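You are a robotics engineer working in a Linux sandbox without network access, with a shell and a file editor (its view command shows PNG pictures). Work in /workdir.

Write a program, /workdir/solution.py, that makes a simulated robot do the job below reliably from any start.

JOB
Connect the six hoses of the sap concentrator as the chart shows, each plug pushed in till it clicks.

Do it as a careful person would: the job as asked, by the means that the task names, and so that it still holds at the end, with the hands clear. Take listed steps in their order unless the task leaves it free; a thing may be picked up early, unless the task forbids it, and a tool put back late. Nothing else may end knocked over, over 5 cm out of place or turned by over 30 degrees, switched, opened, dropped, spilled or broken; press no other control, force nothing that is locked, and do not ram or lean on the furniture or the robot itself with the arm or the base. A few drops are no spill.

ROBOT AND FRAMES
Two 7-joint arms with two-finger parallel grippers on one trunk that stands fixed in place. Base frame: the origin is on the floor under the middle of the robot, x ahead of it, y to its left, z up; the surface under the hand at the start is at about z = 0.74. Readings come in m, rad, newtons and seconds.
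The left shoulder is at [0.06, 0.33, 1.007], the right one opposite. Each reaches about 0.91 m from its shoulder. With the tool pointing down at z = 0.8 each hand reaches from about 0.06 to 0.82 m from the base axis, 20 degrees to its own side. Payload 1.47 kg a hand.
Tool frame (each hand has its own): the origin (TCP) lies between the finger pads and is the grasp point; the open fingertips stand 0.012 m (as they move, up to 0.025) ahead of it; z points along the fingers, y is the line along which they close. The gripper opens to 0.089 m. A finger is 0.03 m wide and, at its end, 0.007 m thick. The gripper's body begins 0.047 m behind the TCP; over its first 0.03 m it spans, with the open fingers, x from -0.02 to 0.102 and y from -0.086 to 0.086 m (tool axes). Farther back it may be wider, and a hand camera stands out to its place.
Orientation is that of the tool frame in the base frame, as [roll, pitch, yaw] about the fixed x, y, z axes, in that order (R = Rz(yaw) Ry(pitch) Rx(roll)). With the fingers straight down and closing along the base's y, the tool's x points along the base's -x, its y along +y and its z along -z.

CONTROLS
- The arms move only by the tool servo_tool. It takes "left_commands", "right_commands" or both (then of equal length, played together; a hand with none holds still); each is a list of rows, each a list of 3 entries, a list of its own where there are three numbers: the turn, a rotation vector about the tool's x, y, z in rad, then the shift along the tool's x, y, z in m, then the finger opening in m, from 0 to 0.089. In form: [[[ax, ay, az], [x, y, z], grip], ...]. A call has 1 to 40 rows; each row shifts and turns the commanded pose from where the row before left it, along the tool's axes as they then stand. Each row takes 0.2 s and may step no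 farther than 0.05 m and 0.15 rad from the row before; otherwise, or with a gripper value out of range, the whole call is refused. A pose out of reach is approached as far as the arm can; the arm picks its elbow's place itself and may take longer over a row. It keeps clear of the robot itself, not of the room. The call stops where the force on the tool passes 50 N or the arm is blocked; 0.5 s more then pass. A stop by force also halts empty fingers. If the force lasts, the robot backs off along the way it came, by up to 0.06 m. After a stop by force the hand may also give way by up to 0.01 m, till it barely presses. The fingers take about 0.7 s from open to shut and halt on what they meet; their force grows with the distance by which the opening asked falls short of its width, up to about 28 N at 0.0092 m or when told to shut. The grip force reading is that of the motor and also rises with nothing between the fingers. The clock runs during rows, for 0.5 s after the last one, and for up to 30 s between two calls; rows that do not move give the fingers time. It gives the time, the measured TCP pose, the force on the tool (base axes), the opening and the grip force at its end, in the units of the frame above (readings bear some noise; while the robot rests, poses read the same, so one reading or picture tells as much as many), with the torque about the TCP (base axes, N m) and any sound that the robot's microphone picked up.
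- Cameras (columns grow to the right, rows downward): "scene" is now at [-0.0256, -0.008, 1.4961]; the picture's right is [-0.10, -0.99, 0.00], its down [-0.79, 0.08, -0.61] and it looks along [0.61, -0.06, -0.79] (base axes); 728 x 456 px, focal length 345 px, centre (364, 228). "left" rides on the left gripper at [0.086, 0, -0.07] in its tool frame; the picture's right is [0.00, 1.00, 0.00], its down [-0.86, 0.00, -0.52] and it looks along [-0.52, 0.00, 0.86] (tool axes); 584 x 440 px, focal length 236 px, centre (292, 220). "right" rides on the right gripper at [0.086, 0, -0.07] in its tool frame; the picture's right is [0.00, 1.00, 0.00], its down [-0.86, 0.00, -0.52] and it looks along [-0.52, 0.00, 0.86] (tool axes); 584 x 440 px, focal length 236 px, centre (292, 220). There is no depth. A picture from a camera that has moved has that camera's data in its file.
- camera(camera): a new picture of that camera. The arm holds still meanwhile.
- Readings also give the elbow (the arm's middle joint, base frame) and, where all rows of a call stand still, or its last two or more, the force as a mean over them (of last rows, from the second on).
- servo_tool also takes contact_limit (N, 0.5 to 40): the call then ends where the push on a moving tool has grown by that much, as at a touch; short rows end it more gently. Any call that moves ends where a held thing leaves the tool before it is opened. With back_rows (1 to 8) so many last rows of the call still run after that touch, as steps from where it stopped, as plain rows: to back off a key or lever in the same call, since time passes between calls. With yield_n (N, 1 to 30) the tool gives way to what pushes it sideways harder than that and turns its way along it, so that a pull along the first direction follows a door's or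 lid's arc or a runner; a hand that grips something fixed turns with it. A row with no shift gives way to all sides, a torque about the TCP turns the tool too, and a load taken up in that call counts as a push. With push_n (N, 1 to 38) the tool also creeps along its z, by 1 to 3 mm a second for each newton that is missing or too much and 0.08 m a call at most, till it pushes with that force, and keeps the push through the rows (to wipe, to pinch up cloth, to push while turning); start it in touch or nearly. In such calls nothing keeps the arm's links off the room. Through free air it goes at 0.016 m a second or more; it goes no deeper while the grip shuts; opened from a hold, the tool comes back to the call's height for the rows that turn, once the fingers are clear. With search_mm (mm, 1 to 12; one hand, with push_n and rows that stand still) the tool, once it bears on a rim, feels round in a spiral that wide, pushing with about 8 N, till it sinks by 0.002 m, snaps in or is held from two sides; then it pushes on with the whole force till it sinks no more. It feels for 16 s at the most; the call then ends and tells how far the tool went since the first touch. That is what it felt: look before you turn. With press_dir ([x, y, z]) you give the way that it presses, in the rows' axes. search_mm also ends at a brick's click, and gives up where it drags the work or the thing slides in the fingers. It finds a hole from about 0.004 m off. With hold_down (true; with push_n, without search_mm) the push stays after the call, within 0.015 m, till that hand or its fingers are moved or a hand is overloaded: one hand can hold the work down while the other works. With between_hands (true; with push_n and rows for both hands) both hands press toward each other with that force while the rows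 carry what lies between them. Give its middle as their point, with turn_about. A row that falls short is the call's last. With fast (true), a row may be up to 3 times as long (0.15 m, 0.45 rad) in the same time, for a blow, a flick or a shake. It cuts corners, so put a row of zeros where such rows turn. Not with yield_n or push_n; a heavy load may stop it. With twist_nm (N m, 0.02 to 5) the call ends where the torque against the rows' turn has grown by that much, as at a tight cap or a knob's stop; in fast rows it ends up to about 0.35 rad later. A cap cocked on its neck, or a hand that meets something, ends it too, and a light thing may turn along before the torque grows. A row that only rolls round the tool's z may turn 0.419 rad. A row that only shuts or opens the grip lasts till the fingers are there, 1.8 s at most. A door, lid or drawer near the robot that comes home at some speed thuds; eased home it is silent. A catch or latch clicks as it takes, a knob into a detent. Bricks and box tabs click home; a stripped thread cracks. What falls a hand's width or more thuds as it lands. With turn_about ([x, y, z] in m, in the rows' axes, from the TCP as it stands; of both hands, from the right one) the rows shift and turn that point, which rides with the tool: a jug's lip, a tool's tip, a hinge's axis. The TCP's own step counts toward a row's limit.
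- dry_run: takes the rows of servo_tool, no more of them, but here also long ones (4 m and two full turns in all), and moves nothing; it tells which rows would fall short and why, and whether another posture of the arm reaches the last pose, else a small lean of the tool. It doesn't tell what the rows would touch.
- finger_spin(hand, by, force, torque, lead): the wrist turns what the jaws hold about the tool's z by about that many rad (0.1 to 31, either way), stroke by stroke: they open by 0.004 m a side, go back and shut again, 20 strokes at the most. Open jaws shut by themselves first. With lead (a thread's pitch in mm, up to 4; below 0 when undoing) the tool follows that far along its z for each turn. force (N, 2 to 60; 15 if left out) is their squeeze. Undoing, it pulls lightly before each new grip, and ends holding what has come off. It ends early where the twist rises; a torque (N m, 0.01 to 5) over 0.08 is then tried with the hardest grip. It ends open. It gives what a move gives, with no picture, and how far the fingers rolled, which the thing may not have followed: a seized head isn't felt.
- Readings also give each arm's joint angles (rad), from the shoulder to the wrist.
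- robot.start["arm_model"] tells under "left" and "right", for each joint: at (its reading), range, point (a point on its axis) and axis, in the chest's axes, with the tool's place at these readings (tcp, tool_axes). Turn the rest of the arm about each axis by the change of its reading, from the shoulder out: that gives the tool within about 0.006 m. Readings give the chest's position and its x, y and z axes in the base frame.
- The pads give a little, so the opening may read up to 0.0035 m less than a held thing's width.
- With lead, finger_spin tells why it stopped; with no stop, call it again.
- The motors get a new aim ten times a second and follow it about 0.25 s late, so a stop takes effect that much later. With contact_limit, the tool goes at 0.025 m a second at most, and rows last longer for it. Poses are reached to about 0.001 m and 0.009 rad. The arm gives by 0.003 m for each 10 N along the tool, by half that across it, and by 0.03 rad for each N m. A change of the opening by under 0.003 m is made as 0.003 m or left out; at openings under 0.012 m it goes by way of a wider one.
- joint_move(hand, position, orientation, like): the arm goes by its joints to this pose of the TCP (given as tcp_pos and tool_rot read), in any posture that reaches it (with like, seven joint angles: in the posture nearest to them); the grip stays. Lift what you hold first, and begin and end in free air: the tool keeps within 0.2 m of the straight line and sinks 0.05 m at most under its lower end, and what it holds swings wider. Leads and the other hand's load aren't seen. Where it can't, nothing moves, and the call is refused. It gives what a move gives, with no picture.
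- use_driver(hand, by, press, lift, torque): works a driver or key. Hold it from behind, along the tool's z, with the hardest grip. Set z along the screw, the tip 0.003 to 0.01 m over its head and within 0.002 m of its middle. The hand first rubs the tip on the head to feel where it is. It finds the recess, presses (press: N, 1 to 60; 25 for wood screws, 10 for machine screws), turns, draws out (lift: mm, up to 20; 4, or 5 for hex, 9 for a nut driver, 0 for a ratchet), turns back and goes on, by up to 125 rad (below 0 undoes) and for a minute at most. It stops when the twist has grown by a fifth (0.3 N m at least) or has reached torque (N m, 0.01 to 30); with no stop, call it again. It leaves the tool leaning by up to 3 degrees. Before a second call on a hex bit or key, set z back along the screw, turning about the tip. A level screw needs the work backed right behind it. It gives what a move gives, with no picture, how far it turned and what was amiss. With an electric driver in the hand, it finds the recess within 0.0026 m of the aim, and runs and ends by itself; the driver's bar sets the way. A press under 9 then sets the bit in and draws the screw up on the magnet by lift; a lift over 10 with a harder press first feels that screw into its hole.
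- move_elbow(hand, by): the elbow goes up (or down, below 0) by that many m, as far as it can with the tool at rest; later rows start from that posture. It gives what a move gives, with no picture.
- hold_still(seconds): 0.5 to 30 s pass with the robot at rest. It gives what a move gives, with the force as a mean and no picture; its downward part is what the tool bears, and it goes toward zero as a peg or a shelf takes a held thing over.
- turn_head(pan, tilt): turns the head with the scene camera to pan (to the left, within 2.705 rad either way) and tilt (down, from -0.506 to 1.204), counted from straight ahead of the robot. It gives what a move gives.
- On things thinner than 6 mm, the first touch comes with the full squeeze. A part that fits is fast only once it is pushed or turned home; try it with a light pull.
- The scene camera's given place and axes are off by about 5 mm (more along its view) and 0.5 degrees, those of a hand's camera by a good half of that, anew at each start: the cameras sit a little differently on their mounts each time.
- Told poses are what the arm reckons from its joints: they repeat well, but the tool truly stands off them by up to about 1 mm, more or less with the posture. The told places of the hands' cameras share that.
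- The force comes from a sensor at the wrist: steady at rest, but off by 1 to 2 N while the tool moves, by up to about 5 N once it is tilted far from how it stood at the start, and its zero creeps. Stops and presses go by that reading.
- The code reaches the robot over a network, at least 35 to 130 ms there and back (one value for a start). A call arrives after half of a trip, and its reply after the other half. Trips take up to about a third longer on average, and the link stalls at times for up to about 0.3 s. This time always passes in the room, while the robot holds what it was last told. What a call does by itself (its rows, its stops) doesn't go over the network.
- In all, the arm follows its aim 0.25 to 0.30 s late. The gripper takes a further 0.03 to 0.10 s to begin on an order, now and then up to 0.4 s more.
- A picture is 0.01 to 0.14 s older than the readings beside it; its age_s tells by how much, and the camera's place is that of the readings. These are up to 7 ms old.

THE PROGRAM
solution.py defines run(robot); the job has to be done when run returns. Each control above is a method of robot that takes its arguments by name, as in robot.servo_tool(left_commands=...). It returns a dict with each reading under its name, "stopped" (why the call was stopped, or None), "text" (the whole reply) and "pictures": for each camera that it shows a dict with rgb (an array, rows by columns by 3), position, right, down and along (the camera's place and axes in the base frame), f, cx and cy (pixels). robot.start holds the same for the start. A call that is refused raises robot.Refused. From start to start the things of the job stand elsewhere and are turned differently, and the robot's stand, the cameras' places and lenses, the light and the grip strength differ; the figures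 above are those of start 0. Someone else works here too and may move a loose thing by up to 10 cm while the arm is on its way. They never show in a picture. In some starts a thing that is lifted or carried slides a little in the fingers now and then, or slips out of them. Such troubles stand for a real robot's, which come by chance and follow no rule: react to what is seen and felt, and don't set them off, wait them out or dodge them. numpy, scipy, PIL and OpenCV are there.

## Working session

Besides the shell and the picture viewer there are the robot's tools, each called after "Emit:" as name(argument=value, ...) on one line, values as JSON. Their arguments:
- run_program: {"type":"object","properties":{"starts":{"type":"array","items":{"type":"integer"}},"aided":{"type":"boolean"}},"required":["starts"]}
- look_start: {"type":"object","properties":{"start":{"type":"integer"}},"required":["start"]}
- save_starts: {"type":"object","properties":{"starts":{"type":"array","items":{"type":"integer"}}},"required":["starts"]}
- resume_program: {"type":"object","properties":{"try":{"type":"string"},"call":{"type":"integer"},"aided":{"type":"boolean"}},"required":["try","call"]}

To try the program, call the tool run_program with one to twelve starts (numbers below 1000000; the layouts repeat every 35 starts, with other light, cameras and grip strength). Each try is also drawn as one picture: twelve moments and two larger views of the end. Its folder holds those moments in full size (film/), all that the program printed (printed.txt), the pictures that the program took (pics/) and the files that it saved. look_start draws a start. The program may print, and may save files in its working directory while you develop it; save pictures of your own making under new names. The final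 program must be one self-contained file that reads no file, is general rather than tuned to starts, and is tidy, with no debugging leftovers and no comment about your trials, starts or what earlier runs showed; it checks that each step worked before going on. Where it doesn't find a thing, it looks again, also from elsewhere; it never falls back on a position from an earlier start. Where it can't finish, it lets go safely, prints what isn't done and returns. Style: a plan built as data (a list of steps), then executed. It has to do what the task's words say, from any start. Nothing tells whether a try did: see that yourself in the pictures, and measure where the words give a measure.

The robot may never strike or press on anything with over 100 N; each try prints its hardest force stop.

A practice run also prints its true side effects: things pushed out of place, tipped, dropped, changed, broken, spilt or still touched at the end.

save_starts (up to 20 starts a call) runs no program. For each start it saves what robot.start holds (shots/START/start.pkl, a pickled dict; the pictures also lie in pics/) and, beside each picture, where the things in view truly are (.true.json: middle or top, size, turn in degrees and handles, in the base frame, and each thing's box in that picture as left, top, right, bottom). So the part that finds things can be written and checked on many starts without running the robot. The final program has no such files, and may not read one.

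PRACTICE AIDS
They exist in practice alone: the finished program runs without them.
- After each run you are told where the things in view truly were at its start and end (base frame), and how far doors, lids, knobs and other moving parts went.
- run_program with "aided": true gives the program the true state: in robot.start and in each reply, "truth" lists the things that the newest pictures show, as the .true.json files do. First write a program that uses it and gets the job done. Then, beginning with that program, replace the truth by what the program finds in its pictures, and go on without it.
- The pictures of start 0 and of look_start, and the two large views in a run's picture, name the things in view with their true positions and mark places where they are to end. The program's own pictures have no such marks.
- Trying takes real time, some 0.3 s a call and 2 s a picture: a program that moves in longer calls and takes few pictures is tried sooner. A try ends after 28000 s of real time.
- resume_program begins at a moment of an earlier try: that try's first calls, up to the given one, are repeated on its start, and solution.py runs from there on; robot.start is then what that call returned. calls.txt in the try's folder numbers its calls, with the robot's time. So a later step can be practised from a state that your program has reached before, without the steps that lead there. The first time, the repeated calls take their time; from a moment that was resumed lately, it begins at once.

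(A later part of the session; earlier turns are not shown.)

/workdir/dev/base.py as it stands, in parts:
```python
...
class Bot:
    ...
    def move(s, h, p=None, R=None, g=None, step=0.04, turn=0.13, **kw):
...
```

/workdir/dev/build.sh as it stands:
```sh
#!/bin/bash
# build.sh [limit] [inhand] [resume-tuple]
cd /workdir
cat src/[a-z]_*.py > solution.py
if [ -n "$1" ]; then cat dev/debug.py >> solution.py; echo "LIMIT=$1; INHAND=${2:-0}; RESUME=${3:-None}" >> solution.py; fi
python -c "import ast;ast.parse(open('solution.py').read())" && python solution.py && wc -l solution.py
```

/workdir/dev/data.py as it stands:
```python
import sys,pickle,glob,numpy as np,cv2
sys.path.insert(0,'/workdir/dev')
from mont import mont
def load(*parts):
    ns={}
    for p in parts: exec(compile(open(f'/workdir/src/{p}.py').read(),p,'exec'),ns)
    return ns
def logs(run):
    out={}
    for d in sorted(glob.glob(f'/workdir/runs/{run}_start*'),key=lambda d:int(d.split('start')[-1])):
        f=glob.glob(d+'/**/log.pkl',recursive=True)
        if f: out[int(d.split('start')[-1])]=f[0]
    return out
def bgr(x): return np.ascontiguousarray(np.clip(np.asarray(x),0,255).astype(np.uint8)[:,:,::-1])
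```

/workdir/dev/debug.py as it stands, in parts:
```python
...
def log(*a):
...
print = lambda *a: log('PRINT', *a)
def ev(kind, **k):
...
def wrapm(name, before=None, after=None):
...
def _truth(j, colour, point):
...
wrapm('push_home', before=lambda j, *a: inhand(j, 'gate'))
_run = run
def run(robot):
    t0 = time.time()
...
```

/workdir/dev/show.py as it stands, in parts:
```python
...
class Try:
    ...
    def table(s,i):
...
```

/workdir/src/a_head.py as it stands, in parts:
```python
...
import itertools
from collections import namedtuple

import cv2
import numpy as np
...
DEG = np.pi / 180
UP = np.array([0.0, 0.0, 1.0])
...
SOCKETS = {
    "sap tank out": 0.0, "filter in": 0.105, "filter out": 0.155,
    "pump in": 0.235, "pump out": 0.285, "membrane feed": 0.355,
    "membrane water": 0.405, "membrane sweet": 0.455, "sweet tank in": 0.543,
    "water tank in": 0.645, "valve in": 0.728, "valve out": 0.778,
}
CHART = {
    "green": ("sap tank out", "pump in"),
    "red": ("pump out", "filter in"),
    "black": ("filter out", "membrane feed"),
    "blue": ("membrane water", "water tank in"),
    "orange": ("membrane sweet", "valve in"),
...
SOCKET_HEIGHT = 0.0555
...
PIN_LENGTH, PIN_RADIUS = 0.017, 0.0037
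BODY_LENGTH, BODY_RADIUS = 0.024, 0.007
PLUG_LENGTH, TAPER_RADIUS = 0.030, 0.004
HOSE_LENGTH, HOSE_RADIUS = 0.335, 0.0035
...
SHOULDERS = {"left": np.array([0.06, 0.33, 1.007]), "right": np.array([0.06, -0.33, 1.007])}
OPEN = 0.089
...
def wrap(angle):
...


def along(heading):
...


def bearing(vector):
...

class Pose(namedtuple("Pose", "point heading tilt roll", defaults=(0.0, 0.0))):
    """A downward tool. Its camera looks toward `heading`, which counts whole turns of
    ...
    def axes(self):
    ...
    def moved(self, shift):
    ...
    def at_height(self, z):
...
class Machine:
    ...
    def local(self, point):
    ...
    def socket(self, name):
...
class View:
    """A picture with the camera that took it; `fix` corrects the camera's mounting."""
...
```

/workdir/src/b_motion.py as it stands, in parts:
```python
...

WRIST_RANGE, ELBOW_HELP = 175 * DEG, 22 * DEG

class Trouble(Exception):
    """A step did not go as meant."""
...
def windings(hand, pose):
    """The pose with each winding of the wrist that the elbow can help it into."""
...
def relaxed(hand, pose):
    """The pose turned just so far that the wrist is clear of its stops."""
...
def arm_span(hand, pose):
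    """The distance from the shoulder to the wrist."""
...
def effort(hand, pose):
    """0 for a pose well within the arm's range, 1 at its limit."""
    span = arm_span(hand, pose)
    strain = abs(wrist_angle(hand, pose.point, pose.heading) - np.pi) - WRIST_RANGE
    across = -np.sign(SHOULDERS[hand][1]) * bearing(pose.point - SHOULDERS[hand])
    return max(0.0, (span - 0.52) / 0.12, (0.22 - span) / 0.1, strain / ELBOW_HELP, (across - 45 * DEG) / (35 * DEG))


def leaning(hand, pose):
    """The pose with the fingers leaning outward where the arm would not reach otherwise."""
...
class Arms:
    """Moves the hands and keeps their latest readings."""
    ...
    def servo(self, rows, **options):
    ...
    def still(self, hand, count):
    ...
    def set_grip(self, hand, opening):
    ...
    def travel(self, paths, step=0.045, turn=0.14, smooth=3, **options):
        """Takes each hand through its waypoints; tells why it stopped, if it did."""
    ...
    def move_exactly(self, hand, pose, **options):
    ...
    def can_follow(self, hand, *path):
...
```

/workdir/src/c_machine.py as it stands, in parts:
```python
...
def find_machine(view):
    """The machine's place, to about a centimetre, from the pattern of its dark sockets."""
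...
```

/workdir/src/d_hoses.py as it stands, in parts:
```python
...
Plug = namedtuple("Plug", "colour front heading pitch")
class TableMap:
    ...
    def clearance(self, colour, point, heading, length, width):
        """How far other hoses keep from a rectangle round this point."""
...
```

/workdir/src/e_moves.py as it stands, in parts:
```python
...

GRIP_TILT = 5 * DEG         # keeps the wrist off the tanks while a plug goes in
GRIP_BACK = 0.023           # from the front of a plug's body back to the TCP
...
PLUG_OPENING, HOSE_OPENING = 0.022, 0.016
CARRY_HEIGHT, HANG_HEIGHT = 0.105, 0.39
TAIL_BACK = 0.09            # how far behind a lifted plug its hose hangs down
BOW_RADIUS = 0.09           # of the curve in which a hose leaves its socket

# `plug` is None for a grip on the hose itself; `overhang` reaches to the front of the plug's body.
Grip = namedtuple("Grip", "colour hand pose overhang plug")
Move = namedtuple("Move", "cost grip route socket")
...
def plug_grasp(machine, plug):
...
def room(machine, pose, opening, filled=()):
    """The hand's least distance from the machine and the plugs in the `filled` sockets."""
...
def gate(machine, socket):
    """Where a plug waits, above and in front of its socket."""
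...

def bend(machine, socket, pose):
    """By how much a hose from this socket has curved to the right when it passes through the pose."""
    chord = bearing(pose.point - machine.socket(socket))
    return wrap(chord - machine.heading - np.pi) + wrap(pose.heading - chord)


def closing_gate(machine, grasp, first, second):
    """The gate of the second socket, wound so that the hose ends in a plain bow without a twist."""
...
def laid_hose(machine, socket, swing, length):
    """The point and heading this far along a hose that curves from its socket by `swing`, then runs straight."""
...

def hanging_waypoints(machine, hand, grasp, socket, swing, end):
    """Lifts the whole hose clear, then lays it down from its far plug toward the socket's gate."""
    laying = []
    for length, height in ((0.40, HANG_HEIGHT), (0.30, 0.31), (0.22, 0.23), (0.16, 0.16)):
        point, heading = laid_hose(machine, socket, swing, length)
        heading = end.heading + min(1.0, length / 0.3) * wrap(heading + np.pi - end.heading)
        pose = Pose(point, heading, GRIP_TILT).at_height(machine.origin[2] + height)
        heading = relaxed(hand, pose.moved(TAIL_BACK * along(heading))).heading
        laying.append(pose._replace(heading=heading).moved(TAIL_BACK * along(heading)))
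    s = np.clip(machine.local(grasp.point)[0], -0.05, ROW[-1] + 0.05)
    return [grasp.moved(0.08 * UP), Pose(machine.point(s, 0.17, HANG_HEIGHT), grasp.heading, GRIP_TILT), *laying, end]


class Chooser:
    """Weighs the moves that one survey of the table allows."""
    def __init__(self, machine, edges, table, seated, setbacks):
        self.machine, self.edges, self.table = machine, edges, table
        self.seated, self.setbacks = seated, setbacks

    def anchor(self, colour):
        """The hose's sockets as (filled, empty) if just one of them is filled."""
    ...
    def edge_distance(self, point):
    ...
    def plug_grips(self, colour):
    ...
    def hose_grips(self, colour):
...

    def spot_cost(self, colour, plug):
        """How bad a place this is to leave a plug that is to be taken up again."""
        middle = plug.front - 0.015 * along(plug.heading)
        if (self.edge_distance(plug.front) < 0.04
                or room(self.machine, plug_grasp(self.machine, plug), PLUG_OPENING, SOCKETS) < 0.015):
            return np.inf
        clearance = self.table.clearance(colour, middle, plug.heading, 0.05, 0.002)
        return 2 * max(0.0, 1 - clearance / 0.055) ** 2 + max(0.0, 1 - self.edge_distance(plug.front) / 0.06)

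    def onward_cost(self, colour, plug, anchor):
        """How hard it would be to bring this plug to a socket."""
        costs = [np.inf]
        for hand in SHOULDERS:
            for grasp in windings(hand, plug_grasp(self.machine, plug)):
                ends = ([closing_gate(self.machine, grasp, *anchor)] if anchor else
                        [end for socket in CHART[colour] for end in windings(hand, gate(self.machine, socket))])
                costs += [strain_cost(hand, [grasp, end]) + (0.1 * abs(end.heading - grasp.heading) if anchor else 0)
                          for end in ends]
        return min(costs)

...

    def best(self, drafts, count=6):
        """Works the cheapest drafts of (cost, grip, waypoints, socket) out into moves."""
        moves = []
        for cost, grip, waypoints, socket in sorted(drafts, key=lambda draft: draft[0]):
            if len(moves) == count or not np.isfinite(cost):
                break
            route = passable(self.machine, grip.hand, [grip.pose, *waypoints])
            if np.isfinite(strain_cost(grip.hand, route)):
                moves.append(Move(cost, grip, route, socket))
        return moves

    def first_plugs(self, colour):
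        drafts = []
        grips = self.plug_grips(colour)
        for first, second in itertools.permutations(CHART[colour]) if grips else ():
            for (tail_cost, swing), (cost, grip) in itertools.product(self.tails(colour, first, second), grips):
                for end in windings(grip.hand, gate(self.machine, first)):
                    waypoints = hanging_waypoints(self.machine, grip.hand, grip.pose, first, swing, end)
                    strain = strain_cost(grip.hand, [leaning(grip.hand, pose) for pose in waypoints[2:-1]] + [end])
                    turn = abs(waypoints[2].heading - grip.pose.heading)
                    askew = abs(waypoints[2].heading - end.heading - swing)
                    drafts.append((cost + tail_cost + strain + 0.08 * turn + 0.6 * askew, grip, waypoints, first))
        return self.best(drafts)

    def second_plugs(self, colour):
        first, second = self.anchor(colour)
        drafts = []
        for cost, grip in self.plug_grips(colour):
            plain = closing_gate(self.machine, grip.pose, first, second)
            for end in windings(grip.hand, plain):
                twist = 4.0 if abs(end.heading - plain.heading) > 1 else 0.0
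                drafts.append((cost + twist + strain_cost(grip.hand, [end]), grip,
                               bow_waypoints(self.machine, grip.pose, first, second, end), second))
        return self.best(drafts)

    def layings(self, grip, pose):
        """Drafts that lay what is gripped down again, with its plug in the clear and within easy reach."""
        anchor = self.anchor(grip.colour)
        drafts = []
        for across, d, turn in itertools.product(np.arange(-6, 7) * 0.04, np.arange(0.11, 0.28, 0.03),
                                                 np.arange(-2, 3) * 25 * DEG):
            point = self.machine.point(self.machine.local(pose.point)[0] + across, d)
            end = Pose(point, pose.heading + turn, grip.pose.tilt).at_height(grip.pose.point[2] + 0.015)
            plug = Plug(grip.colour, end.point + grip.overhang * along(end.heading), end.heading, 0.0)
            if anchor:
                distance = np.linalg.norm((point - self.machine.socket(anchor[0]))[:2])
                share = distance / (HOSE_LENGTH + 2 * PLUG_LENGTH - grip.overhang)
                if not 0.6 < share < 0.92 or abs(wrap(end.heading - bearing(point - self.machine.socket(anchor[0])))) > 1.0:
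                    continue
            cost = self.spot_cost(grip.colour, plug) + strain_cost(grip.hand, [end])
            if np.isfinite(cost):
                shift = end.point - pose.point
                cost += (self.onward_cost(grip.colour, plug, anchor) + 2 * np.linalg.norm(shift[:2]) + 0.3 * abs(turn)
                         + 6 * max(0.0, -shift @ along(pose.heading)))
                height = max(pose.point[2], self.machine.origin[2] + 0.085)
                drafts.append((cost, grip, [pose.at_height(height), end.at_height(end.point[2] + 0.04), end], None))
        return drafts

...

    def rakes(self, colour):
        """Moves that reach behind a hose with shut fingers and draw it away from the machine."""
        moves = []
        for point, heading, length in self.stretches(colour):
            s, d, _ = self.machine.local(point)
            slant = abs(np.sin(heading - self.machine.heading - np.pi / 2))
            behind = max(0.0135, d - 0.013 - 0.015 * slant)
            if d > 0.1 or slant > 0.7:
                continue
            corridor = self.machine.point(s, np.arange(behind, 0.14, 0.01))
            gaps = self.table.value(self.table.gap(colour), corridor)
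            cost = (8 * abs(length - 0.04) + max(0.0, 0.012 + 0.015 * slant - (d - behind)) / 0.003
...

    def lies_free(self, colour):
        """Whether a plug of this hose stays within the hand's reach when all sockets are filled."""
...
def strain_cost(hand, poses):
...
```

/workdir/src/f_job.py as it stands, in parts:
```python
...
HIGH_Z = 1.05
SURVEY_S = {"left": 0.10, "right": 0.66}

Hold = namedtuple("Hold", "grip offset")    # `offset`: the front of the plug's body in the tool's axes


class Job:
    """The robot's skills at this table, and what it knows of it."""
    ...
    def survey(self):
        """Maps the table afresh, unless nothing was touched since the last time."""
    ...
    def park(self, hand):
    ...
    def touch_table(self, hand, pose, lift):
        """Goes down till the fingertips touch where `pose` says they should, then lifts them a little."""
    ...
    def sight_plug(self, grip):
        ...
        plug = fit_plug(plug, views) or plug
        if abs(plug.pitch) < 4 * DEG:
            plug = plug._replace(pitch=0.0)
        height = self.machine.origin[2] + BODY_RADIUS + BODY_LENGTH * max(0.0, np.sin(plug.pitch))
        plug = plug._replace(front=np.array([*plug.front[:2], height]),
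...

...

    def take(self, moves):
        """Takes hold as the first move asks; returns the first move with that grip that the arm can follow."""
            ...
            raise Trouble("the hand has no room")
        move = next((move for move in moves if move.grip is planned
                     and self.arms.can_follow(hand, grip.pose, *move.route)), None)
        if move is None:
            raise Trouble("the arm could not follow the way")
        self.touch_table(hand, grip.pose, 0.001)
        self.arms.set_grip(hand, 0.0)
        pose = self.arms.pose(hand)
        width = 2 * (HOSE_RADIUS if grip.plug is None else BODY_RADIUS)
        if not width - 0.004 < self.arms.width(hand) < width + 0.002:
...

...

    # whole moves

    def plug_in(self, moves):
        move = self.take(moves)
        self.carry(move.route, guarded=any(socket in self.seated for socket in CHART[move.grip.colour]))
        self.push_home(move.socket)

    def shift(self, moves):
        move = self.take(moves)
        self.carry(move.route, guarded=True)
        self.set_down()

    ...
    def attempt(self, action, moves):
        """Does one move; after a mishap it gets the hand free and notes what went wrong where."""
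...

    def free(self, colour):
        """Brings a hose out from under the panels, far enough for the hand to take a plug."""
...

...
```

```bash
cd /workdir && mkdir -p bak && cp -r src bak/src_016 && python - <<'EOF'
import re
def sub(path, old, new, count=1):
    s=open(path).read(); assert old in s, (path, old[:60]); open(path,'w').write(s.replace(old,new,count))
E='src/e_moves.py'; F='src/f_job.py'
sub(E,"GRIP_TILT = 5 * DEG ","GRIP_TILT = 7 * DEG ")
sub(E,'''def bend(machine, socket, pose):''','''def pressing(machine, end):
    """How far the arm must be able to reach when it presses a plug home from this gate."""
    return end.moved(0.052 * machine.inward - 0.03 * UP)


def bend(machine, socket, pose):''')
sub(E,'''def hanging_waypoints(machine, hand, grasp, socket, swing, end):
    """Lifts the whole hose clear, then lays it down from its far plug toward the socket's gate."""
    laying = []
    for length, height in ((0.40, HANG_HEIGHT), (0.30, 0.31), (0.22, 0.23), (0.16, 0.16)):
        point, heading = laid_hose(machine, socket, swing, length)
''','''def straight_hose(pose, length):
    """The point and heading this far along a hose that trails straight behind a pose."""
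    return pose.point - length * along(pose.heading), pose.heading + np.pi


def hanging_waypoints(machine, hand, grasp, curve, end):
    """Lifts the whole hose clear, then lays it along the curve, from its far plug toward `end`."""
    laying = []
    for length, height in ((0.40, HANG_HEIGHT), (0.30, 0.31), (0.22, 0.23), (0.16, 0.16)):
        point, heading = curve(length)
''')
s=open(E).read()
a=s.index("    def onward_cost("); b=s.index("    def best(")
s=s[:a]+'''    def socket_cost(self, hand, *poses):
        """The strain of a way that ends at a gate."""
        return strain_cost(hand, [*poses, pressing(self.machine, poses[-1])])

    def grasps(self, plug):
        return [(hand, pose) for hand in SHOULDERS for pose in windings(hand, plug_grasp(self.machine, plug))]

    def closing_cost(self, plug, first, second):
        """How hard it would be to bring this plug to the second socket."""
        ends = [(hand, grasp, closing_gate(self.machine, grasp, first, second)) for hand, grasp in self.grasps(plug)]
        return min(self.socket_cost(hand, grasp, end) + 0.1 * abs(end.heading - grasp.heading)
                   for hand, grasp, end in ends)

    def onward_cost(self, plug):
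        """How hard it would be to finish the hose from a plug that lies here."""
        if anchor := self.anchor(plug.colour):
            return self.closing_cost(plug, *anchor)
        return min(self.socket_cost(hand, grasp, end) + min(cost for cost, _, _ in self.tails(plug.colour, first))
                   for hand, grasp in self.grasps(plug) for first in CHART[plug.colour]
                   for end in windings(hand, gate(self.machine, first)))

    def tails(self, colour, first):
        """(closing cost, swing, loose plug) for the ways the hose may be left lying once its first plug is in."""
        if first not in self.known_tails:
            second, = set(CHART[colour]) - {first}
            plugs = [(swing, Plug(colour, *laid_hose(self.machine, first, swing, HOSE_LENGTH + 0.015), 0.0))
                     for swing in TAIL_SWINGS]
            self.known_tails[first] = [(min(HARD, self.closing_cost(plug, first, second)), swing, plug)
                                       for swing, plug in plugs if self.edge_distance(plug.front) > 0.04]
        return self.known_tails[first]

'''+s[b:]
a=s.index("    def first_plugs("); b=s.index("    def second_plugs(")
s=s[:a]+'''    def hanging(self, grip, curve, end):
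        """The cost and the waypoints of carrying a whole hose by one plug."""
        waypoints = hanging_waypoints(self.machine, grip.hand, grip.pose, curve, end)
        strain = strain_cost(grip.hand, [leaning(grip.hand, pose) for pose in waypoints[2:-1]] + [end])
        askew = abs(wrap(waypoints[2].heading + np.pi - curve(HOSE_LENGTH)[1]))
        return strain + 0.6 * askew + 0.08 * abs(waypoints[2].heading - grip.pose.heading), waypoints

    def first_plugs(self, colour):
        drafts = []
        for (grip_cost, grip), first in itertools.product(self.plug_grips(colour), CHART[colour]):
            for (closing, swing, tail), end in itertools.product(self.tails(colour, first),
                                                                 windings(grip.hand, gate(self.machine, first))):
                cost, waypoints = self.hanging(grip, partial(laid_hose, self.machine, first, swing), end)
                cost += grip_cost + closing + self.spot_cost(tail) + 0.5 * self.socket_cost(grip.hand, end)
                drafts.append((cost, grip, waypoints, first))
        return self.best(drafts)

'''+s[b:]
s=s.replace("cost + twist + strain_cost(grip.hand, [end]), grip,","cost + twist + self.socket_cost(grip.hand, end), grip,")
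s=s.replace("twist = 4.0 if","twist = HARD if")
a=s.index("    def layings("); b=s.index("    def rakes(")
s=s[:a]+'''    def drags(self, grip):
        """Drafts that draw what is gripped a short way, till its plug is in the clear and within easy reach."""
        anchor, pose = self.anchor(grip.colour), grip.pose
        drafts = []
        for across, d, turn in itertools.product(np.arange(-6, 7) * 0.04, np.arange(0.11, 0.28, 0.03),
                                                 np.arange(-2, 3) * 25 * DEG):
            point = self.machine.point(self.machine.local(pose.point)[0] + across, d)
            end = Pose(point, pose.heading + turn, pose.tilt).at_height(pose.point[2] + 0.015)
            shift = end.point - pose.point
            if np.linalg.norm(shift[:2]) + 0.05 * abs(turn) < 0.03:
                continue
            if anchor:
                chord = point - self.machine.socket(anchor[0])
                share = np.linalg.norm(chord[:2]) / (HOSE_LENGTH + 2 * PLUG_LENGTH - grip.overhang)
                if not 0.6 < share < 0.92 or abs(wrap(end.heading - bearing(chord))) > 1.0:
                    continue
            plug = Plug(grip.colour, end.point + grip.overhang * along(end.heading), end.heading, 0.0)
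            cost = self.spot_cost(plug) + strain_cost(grip.hand, [end])
            if np.isfinite(cost):
                cost += (min(HARD, self.onward_cost(plug)) + 2 * np.linalg.norm(shift[:2]) + 0.3 * abs(turn)
                         + 6 * max(0.0, -shift @ along(pose.heading)))
                drafts.append((cost, grip, [pose.moved(0.06 * UP), end.moved(0.04 * UP), end], None))
        return drafts

    def transfers(self, grip):
        """Drafts that carry a loose hose by its plug and lay it down along the table."""
        if grip.plug is None or self.anchor(grip.colour):
            return []
        drafts = []
        for s, d, side in itertools.product(np.arange(0.0, 0.81, 0.08), (0.19, 0.22, 0.25), (-1, 1)):
            pose = Pose(self.machine.point(s, d), self.machine.heading + side * np.pi / 2, grip.pose.tilt)
            plug = Plug(grip.colour, pose.point + GRIP_BACK * along(pose.heading), pose.heading, 0.0)
            tail = Plug(grip.colour, *straight_hose(pose, HOSE_LENGTH + PLUG_LENGTH), 0.0)
            spots = self.spot_cost(plug) + 0.3 * self.spot_cost(tail)
            for end in windings(grip.hand, pose.at_height(grip.pose.point[2] + 0.015)) if np.isfinite(spots) else ():
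                cost, waypoints = self.hanging(grip, partial(straight_hose, end), end)
                drafts.append((1 + cost + spots + self.onward_cost(plug), grip, waypoints, None))
        return drafts

    def shifts(self, colour):
        grips = [(cost + 12 * grip.overhang, grip) for cost, grip in self.plug_grips(colour) + self.hose_grips(colour)]
        return self.best([(cost + draft[0], *draft[1:]) for cost, grip in sorted(grips, key=lambda item: item[0])[:4]
                          for draft in self.drags(grip) + self.transfers(grip)])

'''+s[b:]
s=s.replace("def spot_cost(self, colour, plug):","def spot_cost(self, plug):").replace("self.table.clearance(colour, middle,","self.table.clearance(plug.colour, middle,")
s=s.replace("        self.seated, self.setbacks = seated, setbacks\n","        self.seated, self.setbacks = seated, setbacks\n        self.known_tails = {}\n")
s=s.replace("# of the curve in which a hose leaves its socket\n","# of the curve in which a hose leaves its socket\nTAIL_SWINGS = np.array([-85, -77, -70, -63, -56, 56, 63, 70, 77, 85]) * DEG\nHARD = 4.0                  # the cost of what is better avoided by an extra move\n")
open(E,'w').write(s)
sub('src/a_head.py',"from collections import namedtuple\n","from collections import namedtuple\nfrom functools import partial\n")

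s=open(F).read()
s=s.replace('''        if abs(plug.pitch) < 4 * DEG:
            plug = plug._replace(pitch=0.0)
''','''        propped = table.clearance(grip.colour, plug.front, plug.heading, 2 * PIN_LENGTH, 0.002) < 0.002
        if abs(plug.pitch) < 3 * DEG or (plug.pitch > 0 and not propped):
            plug = plug._replace(pitch=0.0)
''')
s=s.replace('''        move = next((move for move in moves if move.grip is planned
                     and self.arms.can_follow(hand, grip.pose, *move.route)), None)
''','''        move = next((move for move in moves if move.grip is planned and self.can_make(grip, move)), None)
''')
s=s.replace('''    def take(self, moves):''','''    def can_make(self, grip, move):
        beyond = [pressing(self.machine, move.route[-1])] if move.socket else []
        return self.arms.can_follow(grip.hand, grip.pose, *move.route, *beyond)

    def take(self, moves):''')
s=s.replace("self.touch_table(hand, grip.pose, 0.001)","self.touch_table(hand, grip.pose, 0.0006)")
a=s.index("        pose = self.arms.pose(hand)\n        width = 2 *"); b=s.index("    # whole moves")
s=s[:a]+'''        if not self.grips(grip):
            raise Trouble("the fingers closed on nothing or on something else")
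        pose = self.arms.pose(hand)
        offset = None if grip.plug is None else (grip.plug.front - pose.point) @ pose.axes * [1, 0, 1]
        self.held = Hold(grip._replace(pose=pose), offset)
        return move

    def grips(self, grip):
        width = 2 * (HOSE_RADIUS if grip.plug is None else BODY_RADIUS)
        return width - 0.004 < self.arms.width(grip.hand) < width + 0.002

    def carry(self, route):
        """Follows the route, feeling for a snag for as long as the hose does not hang free."""
        grip = self.held.grip
        high = [self.machine.local(pose.point)[2] > HANG_HEIGHT - 0.05 for pose in route]
        free = high.index(True) + 1 if any(high) else len(route)
        stopped = self.arms.travel({grip.hand: route[:free]}, step=0.03, turn=0.12, smooth=2, contact_limit=8)
        if route[free:] and not stopped:
            stopped = self.arms.travel({grip.hand: route[free:]}, step=0.03, turn=0.12, smooth=5)
        if not self.grips(grip):
            raise Trouble("it slipped in the fingers")
        if stopped:
            raise Trouble(stopped)

    def let_go(self, hand):
        self.held = None
        self.arms.set_grip(hand, min(OPEN, max(PLUG_OPENING, self.arms.width(hand) + 0.008)))

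    def set_down(self):
        """Lowers what is held onto the table, and opens so wide that no plug can wedge between the fingers."""
        hand, height = self.held.grip.hand, self.held.grip.pose.point[2]
        self.arms.travel({hand: [self.arms.pose(hand).at_height(height)]}, step=0.005, contact_limit=3)
        self.let_go(hand)
        self.arms.travel({hand: [self.arms.pose(hand).moved(0.018 * UP)]}, step=0.009, smooth=1)
        if room(self.machine, self.arms.pose(hand), WIDE_OPENING, self.seated) > 0.003:
            self.arms.set_grip(hand, WIDE_OPENING)

    # plugging in

    def press(self, hand, force, rows, **options):
        """Pushes toward the machine through these rows; tells whether it clicked."""
        way = self.machine.inward @ self.arms.pose(hand).axes
        self.arms.servo({hand: rows}, push_n=force, press_dir=way.tolist(), **options)
        return "snap" in str(self.arms.reading.get("heard"))

    def ease_off(self, hand):
        for count in (10, 5, 5):
            self.press(hand, 1, self.arms.still(hand, count), yield_n=1)
            if np.linalg.norm(self.arms.force(hand)) < 4:
                break

    def way_left(self, hand, home):
        return (home.point - self.arms.pose(hand).point) @ self.machine.inward

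    def rock_in(self, hand, home, forces):
        """Pushes ever harder, rocking so that the pin cannot jam, till it clicks or the fingers slide."""
        clicked = False
        for force in forces:
            upright = Rotation.from_matrix(self.arms.pose(hand).axes.T @ home.axes).as_rotvec()
            rows = [[(upright / 15 + [0.0, turn, 0.0]).tolist(), [0.0] * 3, self.arms.grip[hand]] for turn in ROCKING]
            clicked = self.press(hand, force, rows, yield_n=3)
            if clicked or self.arms.reading["stopped"] or self.way_left(hand, home) < -0.001:
                break
        self.ease_off(hand)
        return clicked

    def push_from_behind(self, hand, socket):
        """Presses on the shoulder of a plug that sits loose in its socket, where the fingers cannot slide."""
        heading = self.arms.pose(hand).heading
        home = Pose(self.machine.point(SOCKETS[socket], BODY_LENGTH + 0.017, SOCKET_HEIGHT + 0.016),
                    heading + wrap(self.machine.heading - heading), GRIP_TILT / 2)
        self.let_go(hand)
        self.arms.move(hand, home.moved(-0.017 * self.machine.inward), step=0.005, contact_limit=6)
        self.arms.set_grip(hand, 2 * TAPER_RADIUS)
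        return self.rock_in(hand, home, (12, 22, 30, 38, 38))

    def push_home(self, socket):
        grip, offset = self.held
        hand = grip.hand
        heading = self.arms.pose(hand).heading
        home = Pose(self.machine.socket(socket), heading + wrap(self.machine.heading - heading),
                    grip.pose.tilt - grip.plug.pitch, grip.pose.roll)
        home = home.moved(-home.axes @ offset)
        ready = home.moved(-(PIN_LENGTH + 0.006) * self.machine.inward)
        self.arms.move_exactly(hand, ready, step=0.005, contact_limit=6)
        for options in ({"yield_n": 2}, {"search_mm": 6}):
            clicked = self.press(hand, 10, self.arms.still(hand, 6), **options)
            if clicked or self.way_left(hand, home) < PIN_LENGTH - 0.003:
                break
        else:
            self.ease_off(hand)
            self.arms.move(hand, ready, step=0.004)
            raise Trouble("the pin did not find its socket")
        if clicked:
            self.ease_off(hand)
        elif not (self.rock_in(hand, home, (16, 22, 26, 30)) or self.push_from_behind(hand, socket)):
            raise Trouble("the plug did not click")
        self.seated.add(socket)
        self.let_go(hand)

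'''+s[b:]
s=s.replace("self.carry(move.route, guarded=any(socket in self.seated for socket in CHART[move.grip.colour]))","self.carry(move.route)").replace("self.carry(move.route, guarded=True)","self.carry(move.route)")
s=s.replace('''SURVEY_S = {"left": 0.10, "right": 0.66}
''','''SURVEY_S = {"left": 0.10, "right": 0.66}
WIDE_OPENING = 0.06
ROCKING = 2.5 * DEG * np.diff(np.sin(np.arange(13) * np.pi / 6))
''')
open(F,'w').write(s)

D='dev/debug.py'; s=open(D).read()
s=s.replace("_run = run\n",'''_fit0 = fit_plug
def fit_plug(plug, views):
    p = _fit0(plug, views); j = _S['job']
    ev('fit', plug=tuple(plug), result=p and tuple(p), hand=views[0].name, truth=_truth(j, plug.colour, plug.front))
    log('  FIT', *(['pitch %.1f h %.1f' % (p.pitch / DEG, j.machine.local(p.front)[2] * 1000)] if p else ['none']))
    return p
_rock0 = Job.rock_in
def _rock(j, hand, home, forces):
    _S['rocks'] = _S.get('rocks', 0) + (forces[0] == 16)
    return _rock0(j, hand, home, forces[:1] if INHAND == 2 and forces[0] == 16 and _S['rocks'] % 3 == 0 else forces)
Job.rock_in = _rock
wrapm('push_from_behind', before=lambda j, *a: log('  BEHIND'))
_run = run
''')
open(D,'w').write(s)
EOF
dev/build.sh 40 2; cat > tmp/q2.py <<'EOF'
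import sys,time; sys.path.insert(0,'dev')
from data import *
g=load('a_head','b_motion','c_machine','d_hoses','e_moves'); globals().update(g)
for st in range(35):
    S=pickle.load(open(f'shots/{st}/start.pkl','rb')); M=find_machine(View(S['pictures']['scene'],'scene'))
    if M is None: print(st,'none'); continue
    ch=Chooser(M,(-0.22,0.972,0.31),None,set(),[]); out=f'{st:2d} {M.origin[0]:.2f} {M.origin[1]:.2f} {M.heading/DEG:5.1f} '
    for c in CHART:
        v=[min(ch.socket_cost(h,e) for h in SHOULDERS for e in windings(h,gate(M,f)))+min(x[0] for x in ch.tails(c,f)) for f in CHART[c]]
        out+=f' {c[:3]} {v[0]:.1f}/{v[1]:.1f}'
    print(out)
EOF
python tmp/q2.py
```

```text
1573 solution.py
 0 0.60 0.28   7.3  gre 0.7/0.2 red 0.4/0.4 bla 0.2/0.2 blu 1.2/1.6 ora 4.0/1.0 yel 0.4/4.1
 1 0.65 0.04  -7.9  gre 0.3/0.3 red 0.9/0.2 bla 0.2/1.5 blu 4.0/0.6 ora 4.1/0.2 yel 0.2/4.0
 2 0.67 0.26  -7.4  gre 0.7/0.4 red 0.3/0.3 bla 0.2/0.2 blu 0.2/1.7 ora 0.8/4.0 yel 1.7/1.6
 3 0.70 0.20 -10.0  gre 0.5/0.5 red 0.4/0.4 bla 0.4/0.4 blu 0.3/4.1 ora 1.2/4.0 yel 1.2/2.1
 4 0.67 0.38  -6.3  gre 1.4/1.5 red 0.4/1.6 bla 0.6/0.2 blu 0.2/0.3 ora 0.2/0.7 yel 1.9/0.3
 5 0.49 0.30   3.5  gre 0.2/0.2 red 0.2/0.2 bla 0.2/0.2 blu 0.7/0.2 ora 4.0/0.6 yel 0.9/4.0
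 6 0.51 0.51  11.6  gre 4.0/1.3 red 0.2/4.0 bla 1.3/0.2 blu 0.2/0.2 ora 0.3/0.3 yel 0.4/0.6
 7 0.59 0.30   3.3  gre 0.5/0.2 red 0.2/0.2 bla 0.2/0.2 blu 0.6/1.1 ora 1.7/2.0 yel 0.7/4.0
 8 0.66 0.18 -11.1  gre 0.2/0.2 red 0.2/0.2 bla 0.2/0.2 blu 0.5/4.0 ora 1.7/4.0 yel 1.1/4.0
 9 0.70 0.32  -9.3  gre 1.7/1.0 red 0.4/1.0 bla 0.3/0.3 blu 0.2/1.0 ora 0.2/1.7 yel 4.0/0.5
10 0.64 0.19 -10.2  gre 0.2/0.2 red 0.2/0.2 bla 0.2/0.2 blu 0.5/2.1 ora 1.8/4.0 yel 1.1/4.0
11 0.58 0.26  -6.8  gre 0.3/0.3 red 0.2/0.2 bla 0.2/0.2 blu 0.2/0.5 ora 1.2/1.0 yel 1.9/4.0
12 0.52 0.28   0.2  gre 0.2/0.2 red 0.2/0.2 bla 0.2/0.2 blu 0.6/0.3 ora 2.0/0.8 yel 1.0/4.0
13 0.56 0.20  -2.2  gre 0.2/0.2 red 0.2/0.2 bla 0.2/0.2 blu 1.6/1.7 ora 4.0/1.4 yel 0.3/4.1
14 0.56 0.30   8.2  gre 0.4/0.2 red 0.2/0.2 bla 0.2/0.2 blu 1.0/1.2 ora 4.0/1.2 yel 0.3/4.1
15 0.66 0.13 -13.5  gre 0.2/0.2 red 0.2/0.2 bla 0.2/0.3 blu 0.8/4.0 ora 4.0/4.0 yel 0.7/4.0
16 0.60 0.33   5.1  gre 1.1/0.2 red 0.2/0.6 bla 0.2/0.2 blu 0.4/1.0 ora 1.3/1.9 yel 0.8/2.2
17 0.61 0.15  -6.8  gre 0.2/0.2 red 0.2/0.2 bla 0.2/0.2 blu 1.5/4.0 ora 4.0/1.3 yel 0.3/4.1
18 0.62 0.33  -3.0  gre 0.9/0.5 red 0.2/0.4 bla 0.2/0.2 blu 0.2/0.5 ora 0.6/1.0 yel 4.0/1.2
19 0.65 0.32  -7.2  gre 1.1/0.8 red 0.2/0.5 bla 0.2/0.2 blu 0.2/0.5 ora 0.3/1.1 yel 4.0/0.8
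20 0.70 0.26 -13.3  gre 0.8/0.9 red 0.3/0.3 bla 0.2/0.2 blu 0.2/1.3 ora 0.3/2.0 yel 4.0/0.8
21 0.68 0.24  -6.9  gre 0.7/0.5 red 0.3/0.3 bla 0.2/0.2 blu 0.3/4.1 ora 1.1/4.0 yel 1.3/1.9
22 0.59 0.35   4.0  gre 1.0/0.2 red 0.2/0.5 bla 0.2/0.2 blu 0.3/0.7 ora 1.1/1.2 yel 1.2/1.8
23 0.68 0.28   1.5  gre 1.7/0.7 red 1.1/1.1 bla 0.7/0.7 blu 0.8/4.0 ora 1.6/1.6 yel 0.7/4.0
24 0.56 0.29  -2.2  gre 0.2/0.2 red 0.2/0.2 bla 0.2/0.2 blu 0.3/0.4 ora 1.3/0.9 yel 1.5/4.0
25 0.54 0.34  14.2  gre 0.9/0.2 red 0.2/0.5 bla 0.3/0.3 blu 1.3/1.1 ora 4.0/1.0 yel 0.6/4.1
26 0.67 0.32   0.7  gre 2.0/0.4 red 0.6/1.2 bla 0.6/0.6 blu 0.4/2.2 ora 1.0/4.0 yel 1.1/1.6
27 0.68 0.28  -9.9  gre 0.9/0.7 red 0.3/0.3 bla 0.2/0.2 blu 0.2/1.1 ora 0.4/1.9 yel 4.0/1.0
28 0.58 0.40   4.9  gre 1.9/0.5 red 0.2/1.1 bla 0.4/0.2 blu 0.2/0.2 ora 0.6/0.6 yel 1.9/1.1
29 0.55 0.26   5.9  gre 0.2/0.2 red 0.2/0.2 bla 0.2/0.2 blu 1.5/1.5 ora 4.0/1.0 yel 0.2/4.1
30 0.61 0.49  -3.0  gre 0.6/4.0 red 1.1/1.2 bla 1.4/0.5 blu 0.2/0.2 ora 0.2/0.2 yel 0.2/0.2
31 0.63 0.27  -3.8  gre 0.5/0.2 red 0.2/0.2 bla 0.2/0.2 blu 0.3/1.5 ora 1.2/4.0 yel 1.2/2.1
32 0.63 0.30   5.4  gre 1.2/0.3 red 0.6/0.7 bla 0.3/0.3 blu 0.9/2.0 ora 1.9/1.3 yel 0.6/4.0
33 0.57 0.31  -4.4  gre 0.2/0.4 red 0.2/0.2 bla 0.2/0.2 blu 0.2/0.2 ora 0.9/0.5 yel 2.0/1.8
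34 0.61 0.16   6.8  gre 0.2/0.2 red 0.2/0.2 bla 0.3/0.3 blu 4.0/0.4 ora 4.0/0.5 yel 1.0/4.0
```

```bash
cd /workdir && cat src/a_head.py src/b_motion.py > solution.py && cat >> solution.py <<'EOF'

def run(robot):
    A=Arms(robot); out=open('o.txt','w')
    A.swing('left',relaxed('left',Pose(np.array([0.28,0.6,1.05]),1.5)))
    hand='right'
    for r in (0.36,0.44,0.52,0.60,0.66):
        for b in (-35,-15,10,30):
            pt=SHOULDERS[hand]+r*along(b*DEG); s=f'r {r} b {b}:'
            for sign,w0 in ((-1,60),(1,300)):
                hi=Pose(SHOULDERS[hand]+min(r,0.52)*along(b*DEG),(b+w0)*DEG).at_height(1.08); A.swing(hand,hi)
                lo=Pose(pt,hi.heading,7*DEG).at_height(0.83); best=None
                for extra in range(0,60,4):
                    if A.can_follow(hand,lo,lo._replace(heading=lo.heading+sign*(55+extra)*DEG)): best=extra
                    else: break
                s+=f' {sign}:{best}'
            print(s,'span %.2f'%arm_span(hand,lo))
EOF
```

```text
(no output)
```

Emit:
run_program(starts=[15])

```text
start 15: the program ran to its end; ended at 284 s after 566 calls; force stops 0; side effects: none; picture: runs/023_start15/film.png
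truly, at the start (base frame, m): green hose middle [0.474, -0.048, 0.746]; green hose plug middle [0.445, 0.138, 0.747], turned -77.0 degrees; green hose plug middle [0.495, -0.236, 0.747], turned 135.0 degrees; red hose middle [0.46, -0.341, 0.744]; red hose plug middle [0.557, -0.179, 0.747], turned -19.0 degrees; red hose plug middle [0.365, -0.504, 0.747], turned -26.0 degrees; black hose middle [0.485, 0.173, 0.744]; black hose plug middle [0.512, 0.359, 0.747], turned -7.0 degrees; black hose plug middle [0.458, -0.014, 0.747], turned 29.0 degrees; blue hose middle [0.283, -0.486, 0.744]; blue hose plug middle [0.323, -0.302, 0.747], turned -11.0 degrees; blue hose plug middle [0.242, -0.67, 0.747], turned -11.0 degrees; orange hose middle [0.541, 0.036, 0.747]; orange hose plug middle [0.64, 0.195, 0.747], turned 156.0 degrees; orange hose plug middle [0.423, -0.111, 0.747], turned -42.0 degrees; yellow hose middle [0.451, -0.538, 0.744]
truly, at the end (base frame, m): green hose middle [0.474, -0.048, 0.746]; green hose plug middle [0.445, 0.138, 0.747], turned -77.0 degrees; green hose plug middle [0.495, -0.236, 0.747], turned 135.0 degrees; red hose middle [0.46, -0.341, 0.744]; red hose plug middle [0.557, -0.179, 0.747], turned -19.0 degrees; red hose plug middle [0.365, -0.504, 0.747], turned -26.0 degrees; black hose middle [0.485, 0.173, 0.744]; black hose plug middle [0.512, 0.359, 0.747], turned -7.0 degrees; black hose plug middle [0.458, -0.014, 0.747], turned 29.0 degrees; blue hose middle [0.283, -0.486, 0.744]; blue hose plug middle [0.323, -0.302, 0.747], turned -11.0 degrees; orange hose middle [0.541, 0.036, 0.747]; orange hose plug middle [0.64, 0.195, 0.747], turned 156.0 degrees; orange hose plug middle [0.423, -0.111, 0.747], turned -42.0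 degrees; yellow hose middle [0.451, -0.538, 0.744]; yellow hose plug middle [0.512, -0.36, 0.747], turned -13.0 degrees
r 0.36 b -35: -1:52 1:52 span 0.28
r 0.36 b -15: -1:52 1:52 span 0.28
r 0.36 b 10: -1:52 1:52 span 0.28
r 0.36 b 30: -1:48 1:52 span 0.28
r 0.44 b -35: -1:52 1:52 span 0.36
r 0.44 b -15: -1:52 1:52 span 0.36
r 0.44 b 10: -1:52 1:52 span 0.36
r 0.44 b 30: -1:52 1:52 span 0.36
r 0.52 b -35: -1:48 1:48 span 0.43
r 0.52 b -15: -1:44 1:48 span 0.43
r 0.52 b 10: -1:44 1:48 span 0.43
r 0.52 b 30: -1:48 1:48 span 0.43
r 0.6 b -35: -1:40 1:40 span 0.51
r 0.6 b -15: -1:40 1:40 span 0.51
r 0.6 b 10: -1:40 1:40 span 0.51
r 0.6 b 30: -1:40 1:40 span 0.51
r 0.66 b -35: -1:32 1:32 span 0.57
r 0.66 b -15: -1:32 1:32 span 0.57
r 0.66 b 10: -1:32 1:32 span 0.57
r 0.66 b 30: -1:32 1:32 span 0.57
```

```bash
cd /workdir && python - <<'EOF'
def sub(path, old, new, count=1):
    s=open(path).read(); assert old in s, (path, old[:60]); open(path,'w').write(s.replace(old,new,count))
B='src/b_motion.py'; F='src/f_job.py'
sub(B,"WRIST_RANGE, ELBOW_HELP = 175 * DEG, 22 * DEG","WRIST_RANGE, ELBOW_HELP = 175 * DEG, 36 * DEG")
sub(B,'''    return max(0.0, (span - 0.52) / 0.12, (0.22 - span) / 0.1, strain / ELBOW_HELP, (across - 45 * DEG) / (35 * DEG))''',
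'''    leeway = ELBOW_HELP * np.interp(span, [0.43, 0.57, 0.64], [1.0, 0.65, 0.25])
    return max(0.0, (span - 0.52) / 0.12, (0.22 - span) / 0.1, strain / leeway, (across - 45 * DEG) / (35 * DEG))''')
s=open(F).read()
a=s.index("    def free(self, colour):"); 
s=s[:a]+'''    def clearing(self, chooser, colour):
        """(cost, action, moves) for the ways to bring a plug of this hose to a better place."""
        ways = ((1.0, self.shift, chooser.shifts(colour)), (4.0, self.rake, chooser.rakes(colour)))
        return [(extra + moves[0].cost, action, moves) for extra, action, moves in ways if moves]

    def attempt_best(self, colour, options):
        if not options:
            raise Trouble(f"no way to take hold of the {colour} hose")
        self.attempt(*min(options, key=lambda option: option[0])[1:])

    def free(self, colour):
        """Brings a hose out from under the panels, far enough for the hand to take a plug."""
        for _ in range(4):
            if self.survey().lies_free(colour):
                return
            self.attempt_best(colour, self.clearing(self.survey(), colour))

    def connect(self, colour):
        for _ in range(7):
            chooser = self.survey()
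            if colour not in self.undone():
                return
            moves = chooser.second_plugs(colour) if chooser.anchor(colour) else chooser.first_plugs(colour)
            options = [(moves[0].cost, self.plug_in, moves)] if moves else []
            if not moves or moves[0].cost > HARD:
                options += self.clearing(chooser, colour)
            self.attempt_best(colour, options)
        raise Trouble(f"the {colour} hose is put off")

    def undone(self):
        return [colour for colour, sockets in CHART.items() if not self.seated.issuperset(sockets)]


Step = namedtuple("Step", "action colour")


def make_plan(job, put_off):
    """The steps that are still to do, from a fresh look at the table."""
    if job.machine is None:
        return [Step(job.locate, None)]
    chooser = job.survey()
    order = sorted(chooser.order(job.undone()), key=put_off.count)
    trapped = [colour for colour in order if not chooser.anchor(colour) and not chooser.lies_free(colour)]
    return [Step(job.free, colour) for colour in trapped] + [Step(job.connect, colour) for colour in order]


def run(robot):
    job = Job(robot)
    put_off = []
    for _ in range(30):
        step = Step(None, None)
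        try:
            plan = make_plan(job, put_off)
            if not plan:
                break
            for step in plan:
                step.action(step.colour)
        except Trouble as trouble:
            print(trouble)
            put_off.append(step.colour)
            if len(put_off) > 8:
                break
    for hand in SHOULDERS:
        job.park(hand)
    print("Not connected: " + ", ".join(job.undone()) if job.undone() else "All six hoses are connected.")
'''
open(F,'w').write(s)
EOF
dev/build.sh 30 2
```

```text
1572 solution.py
```

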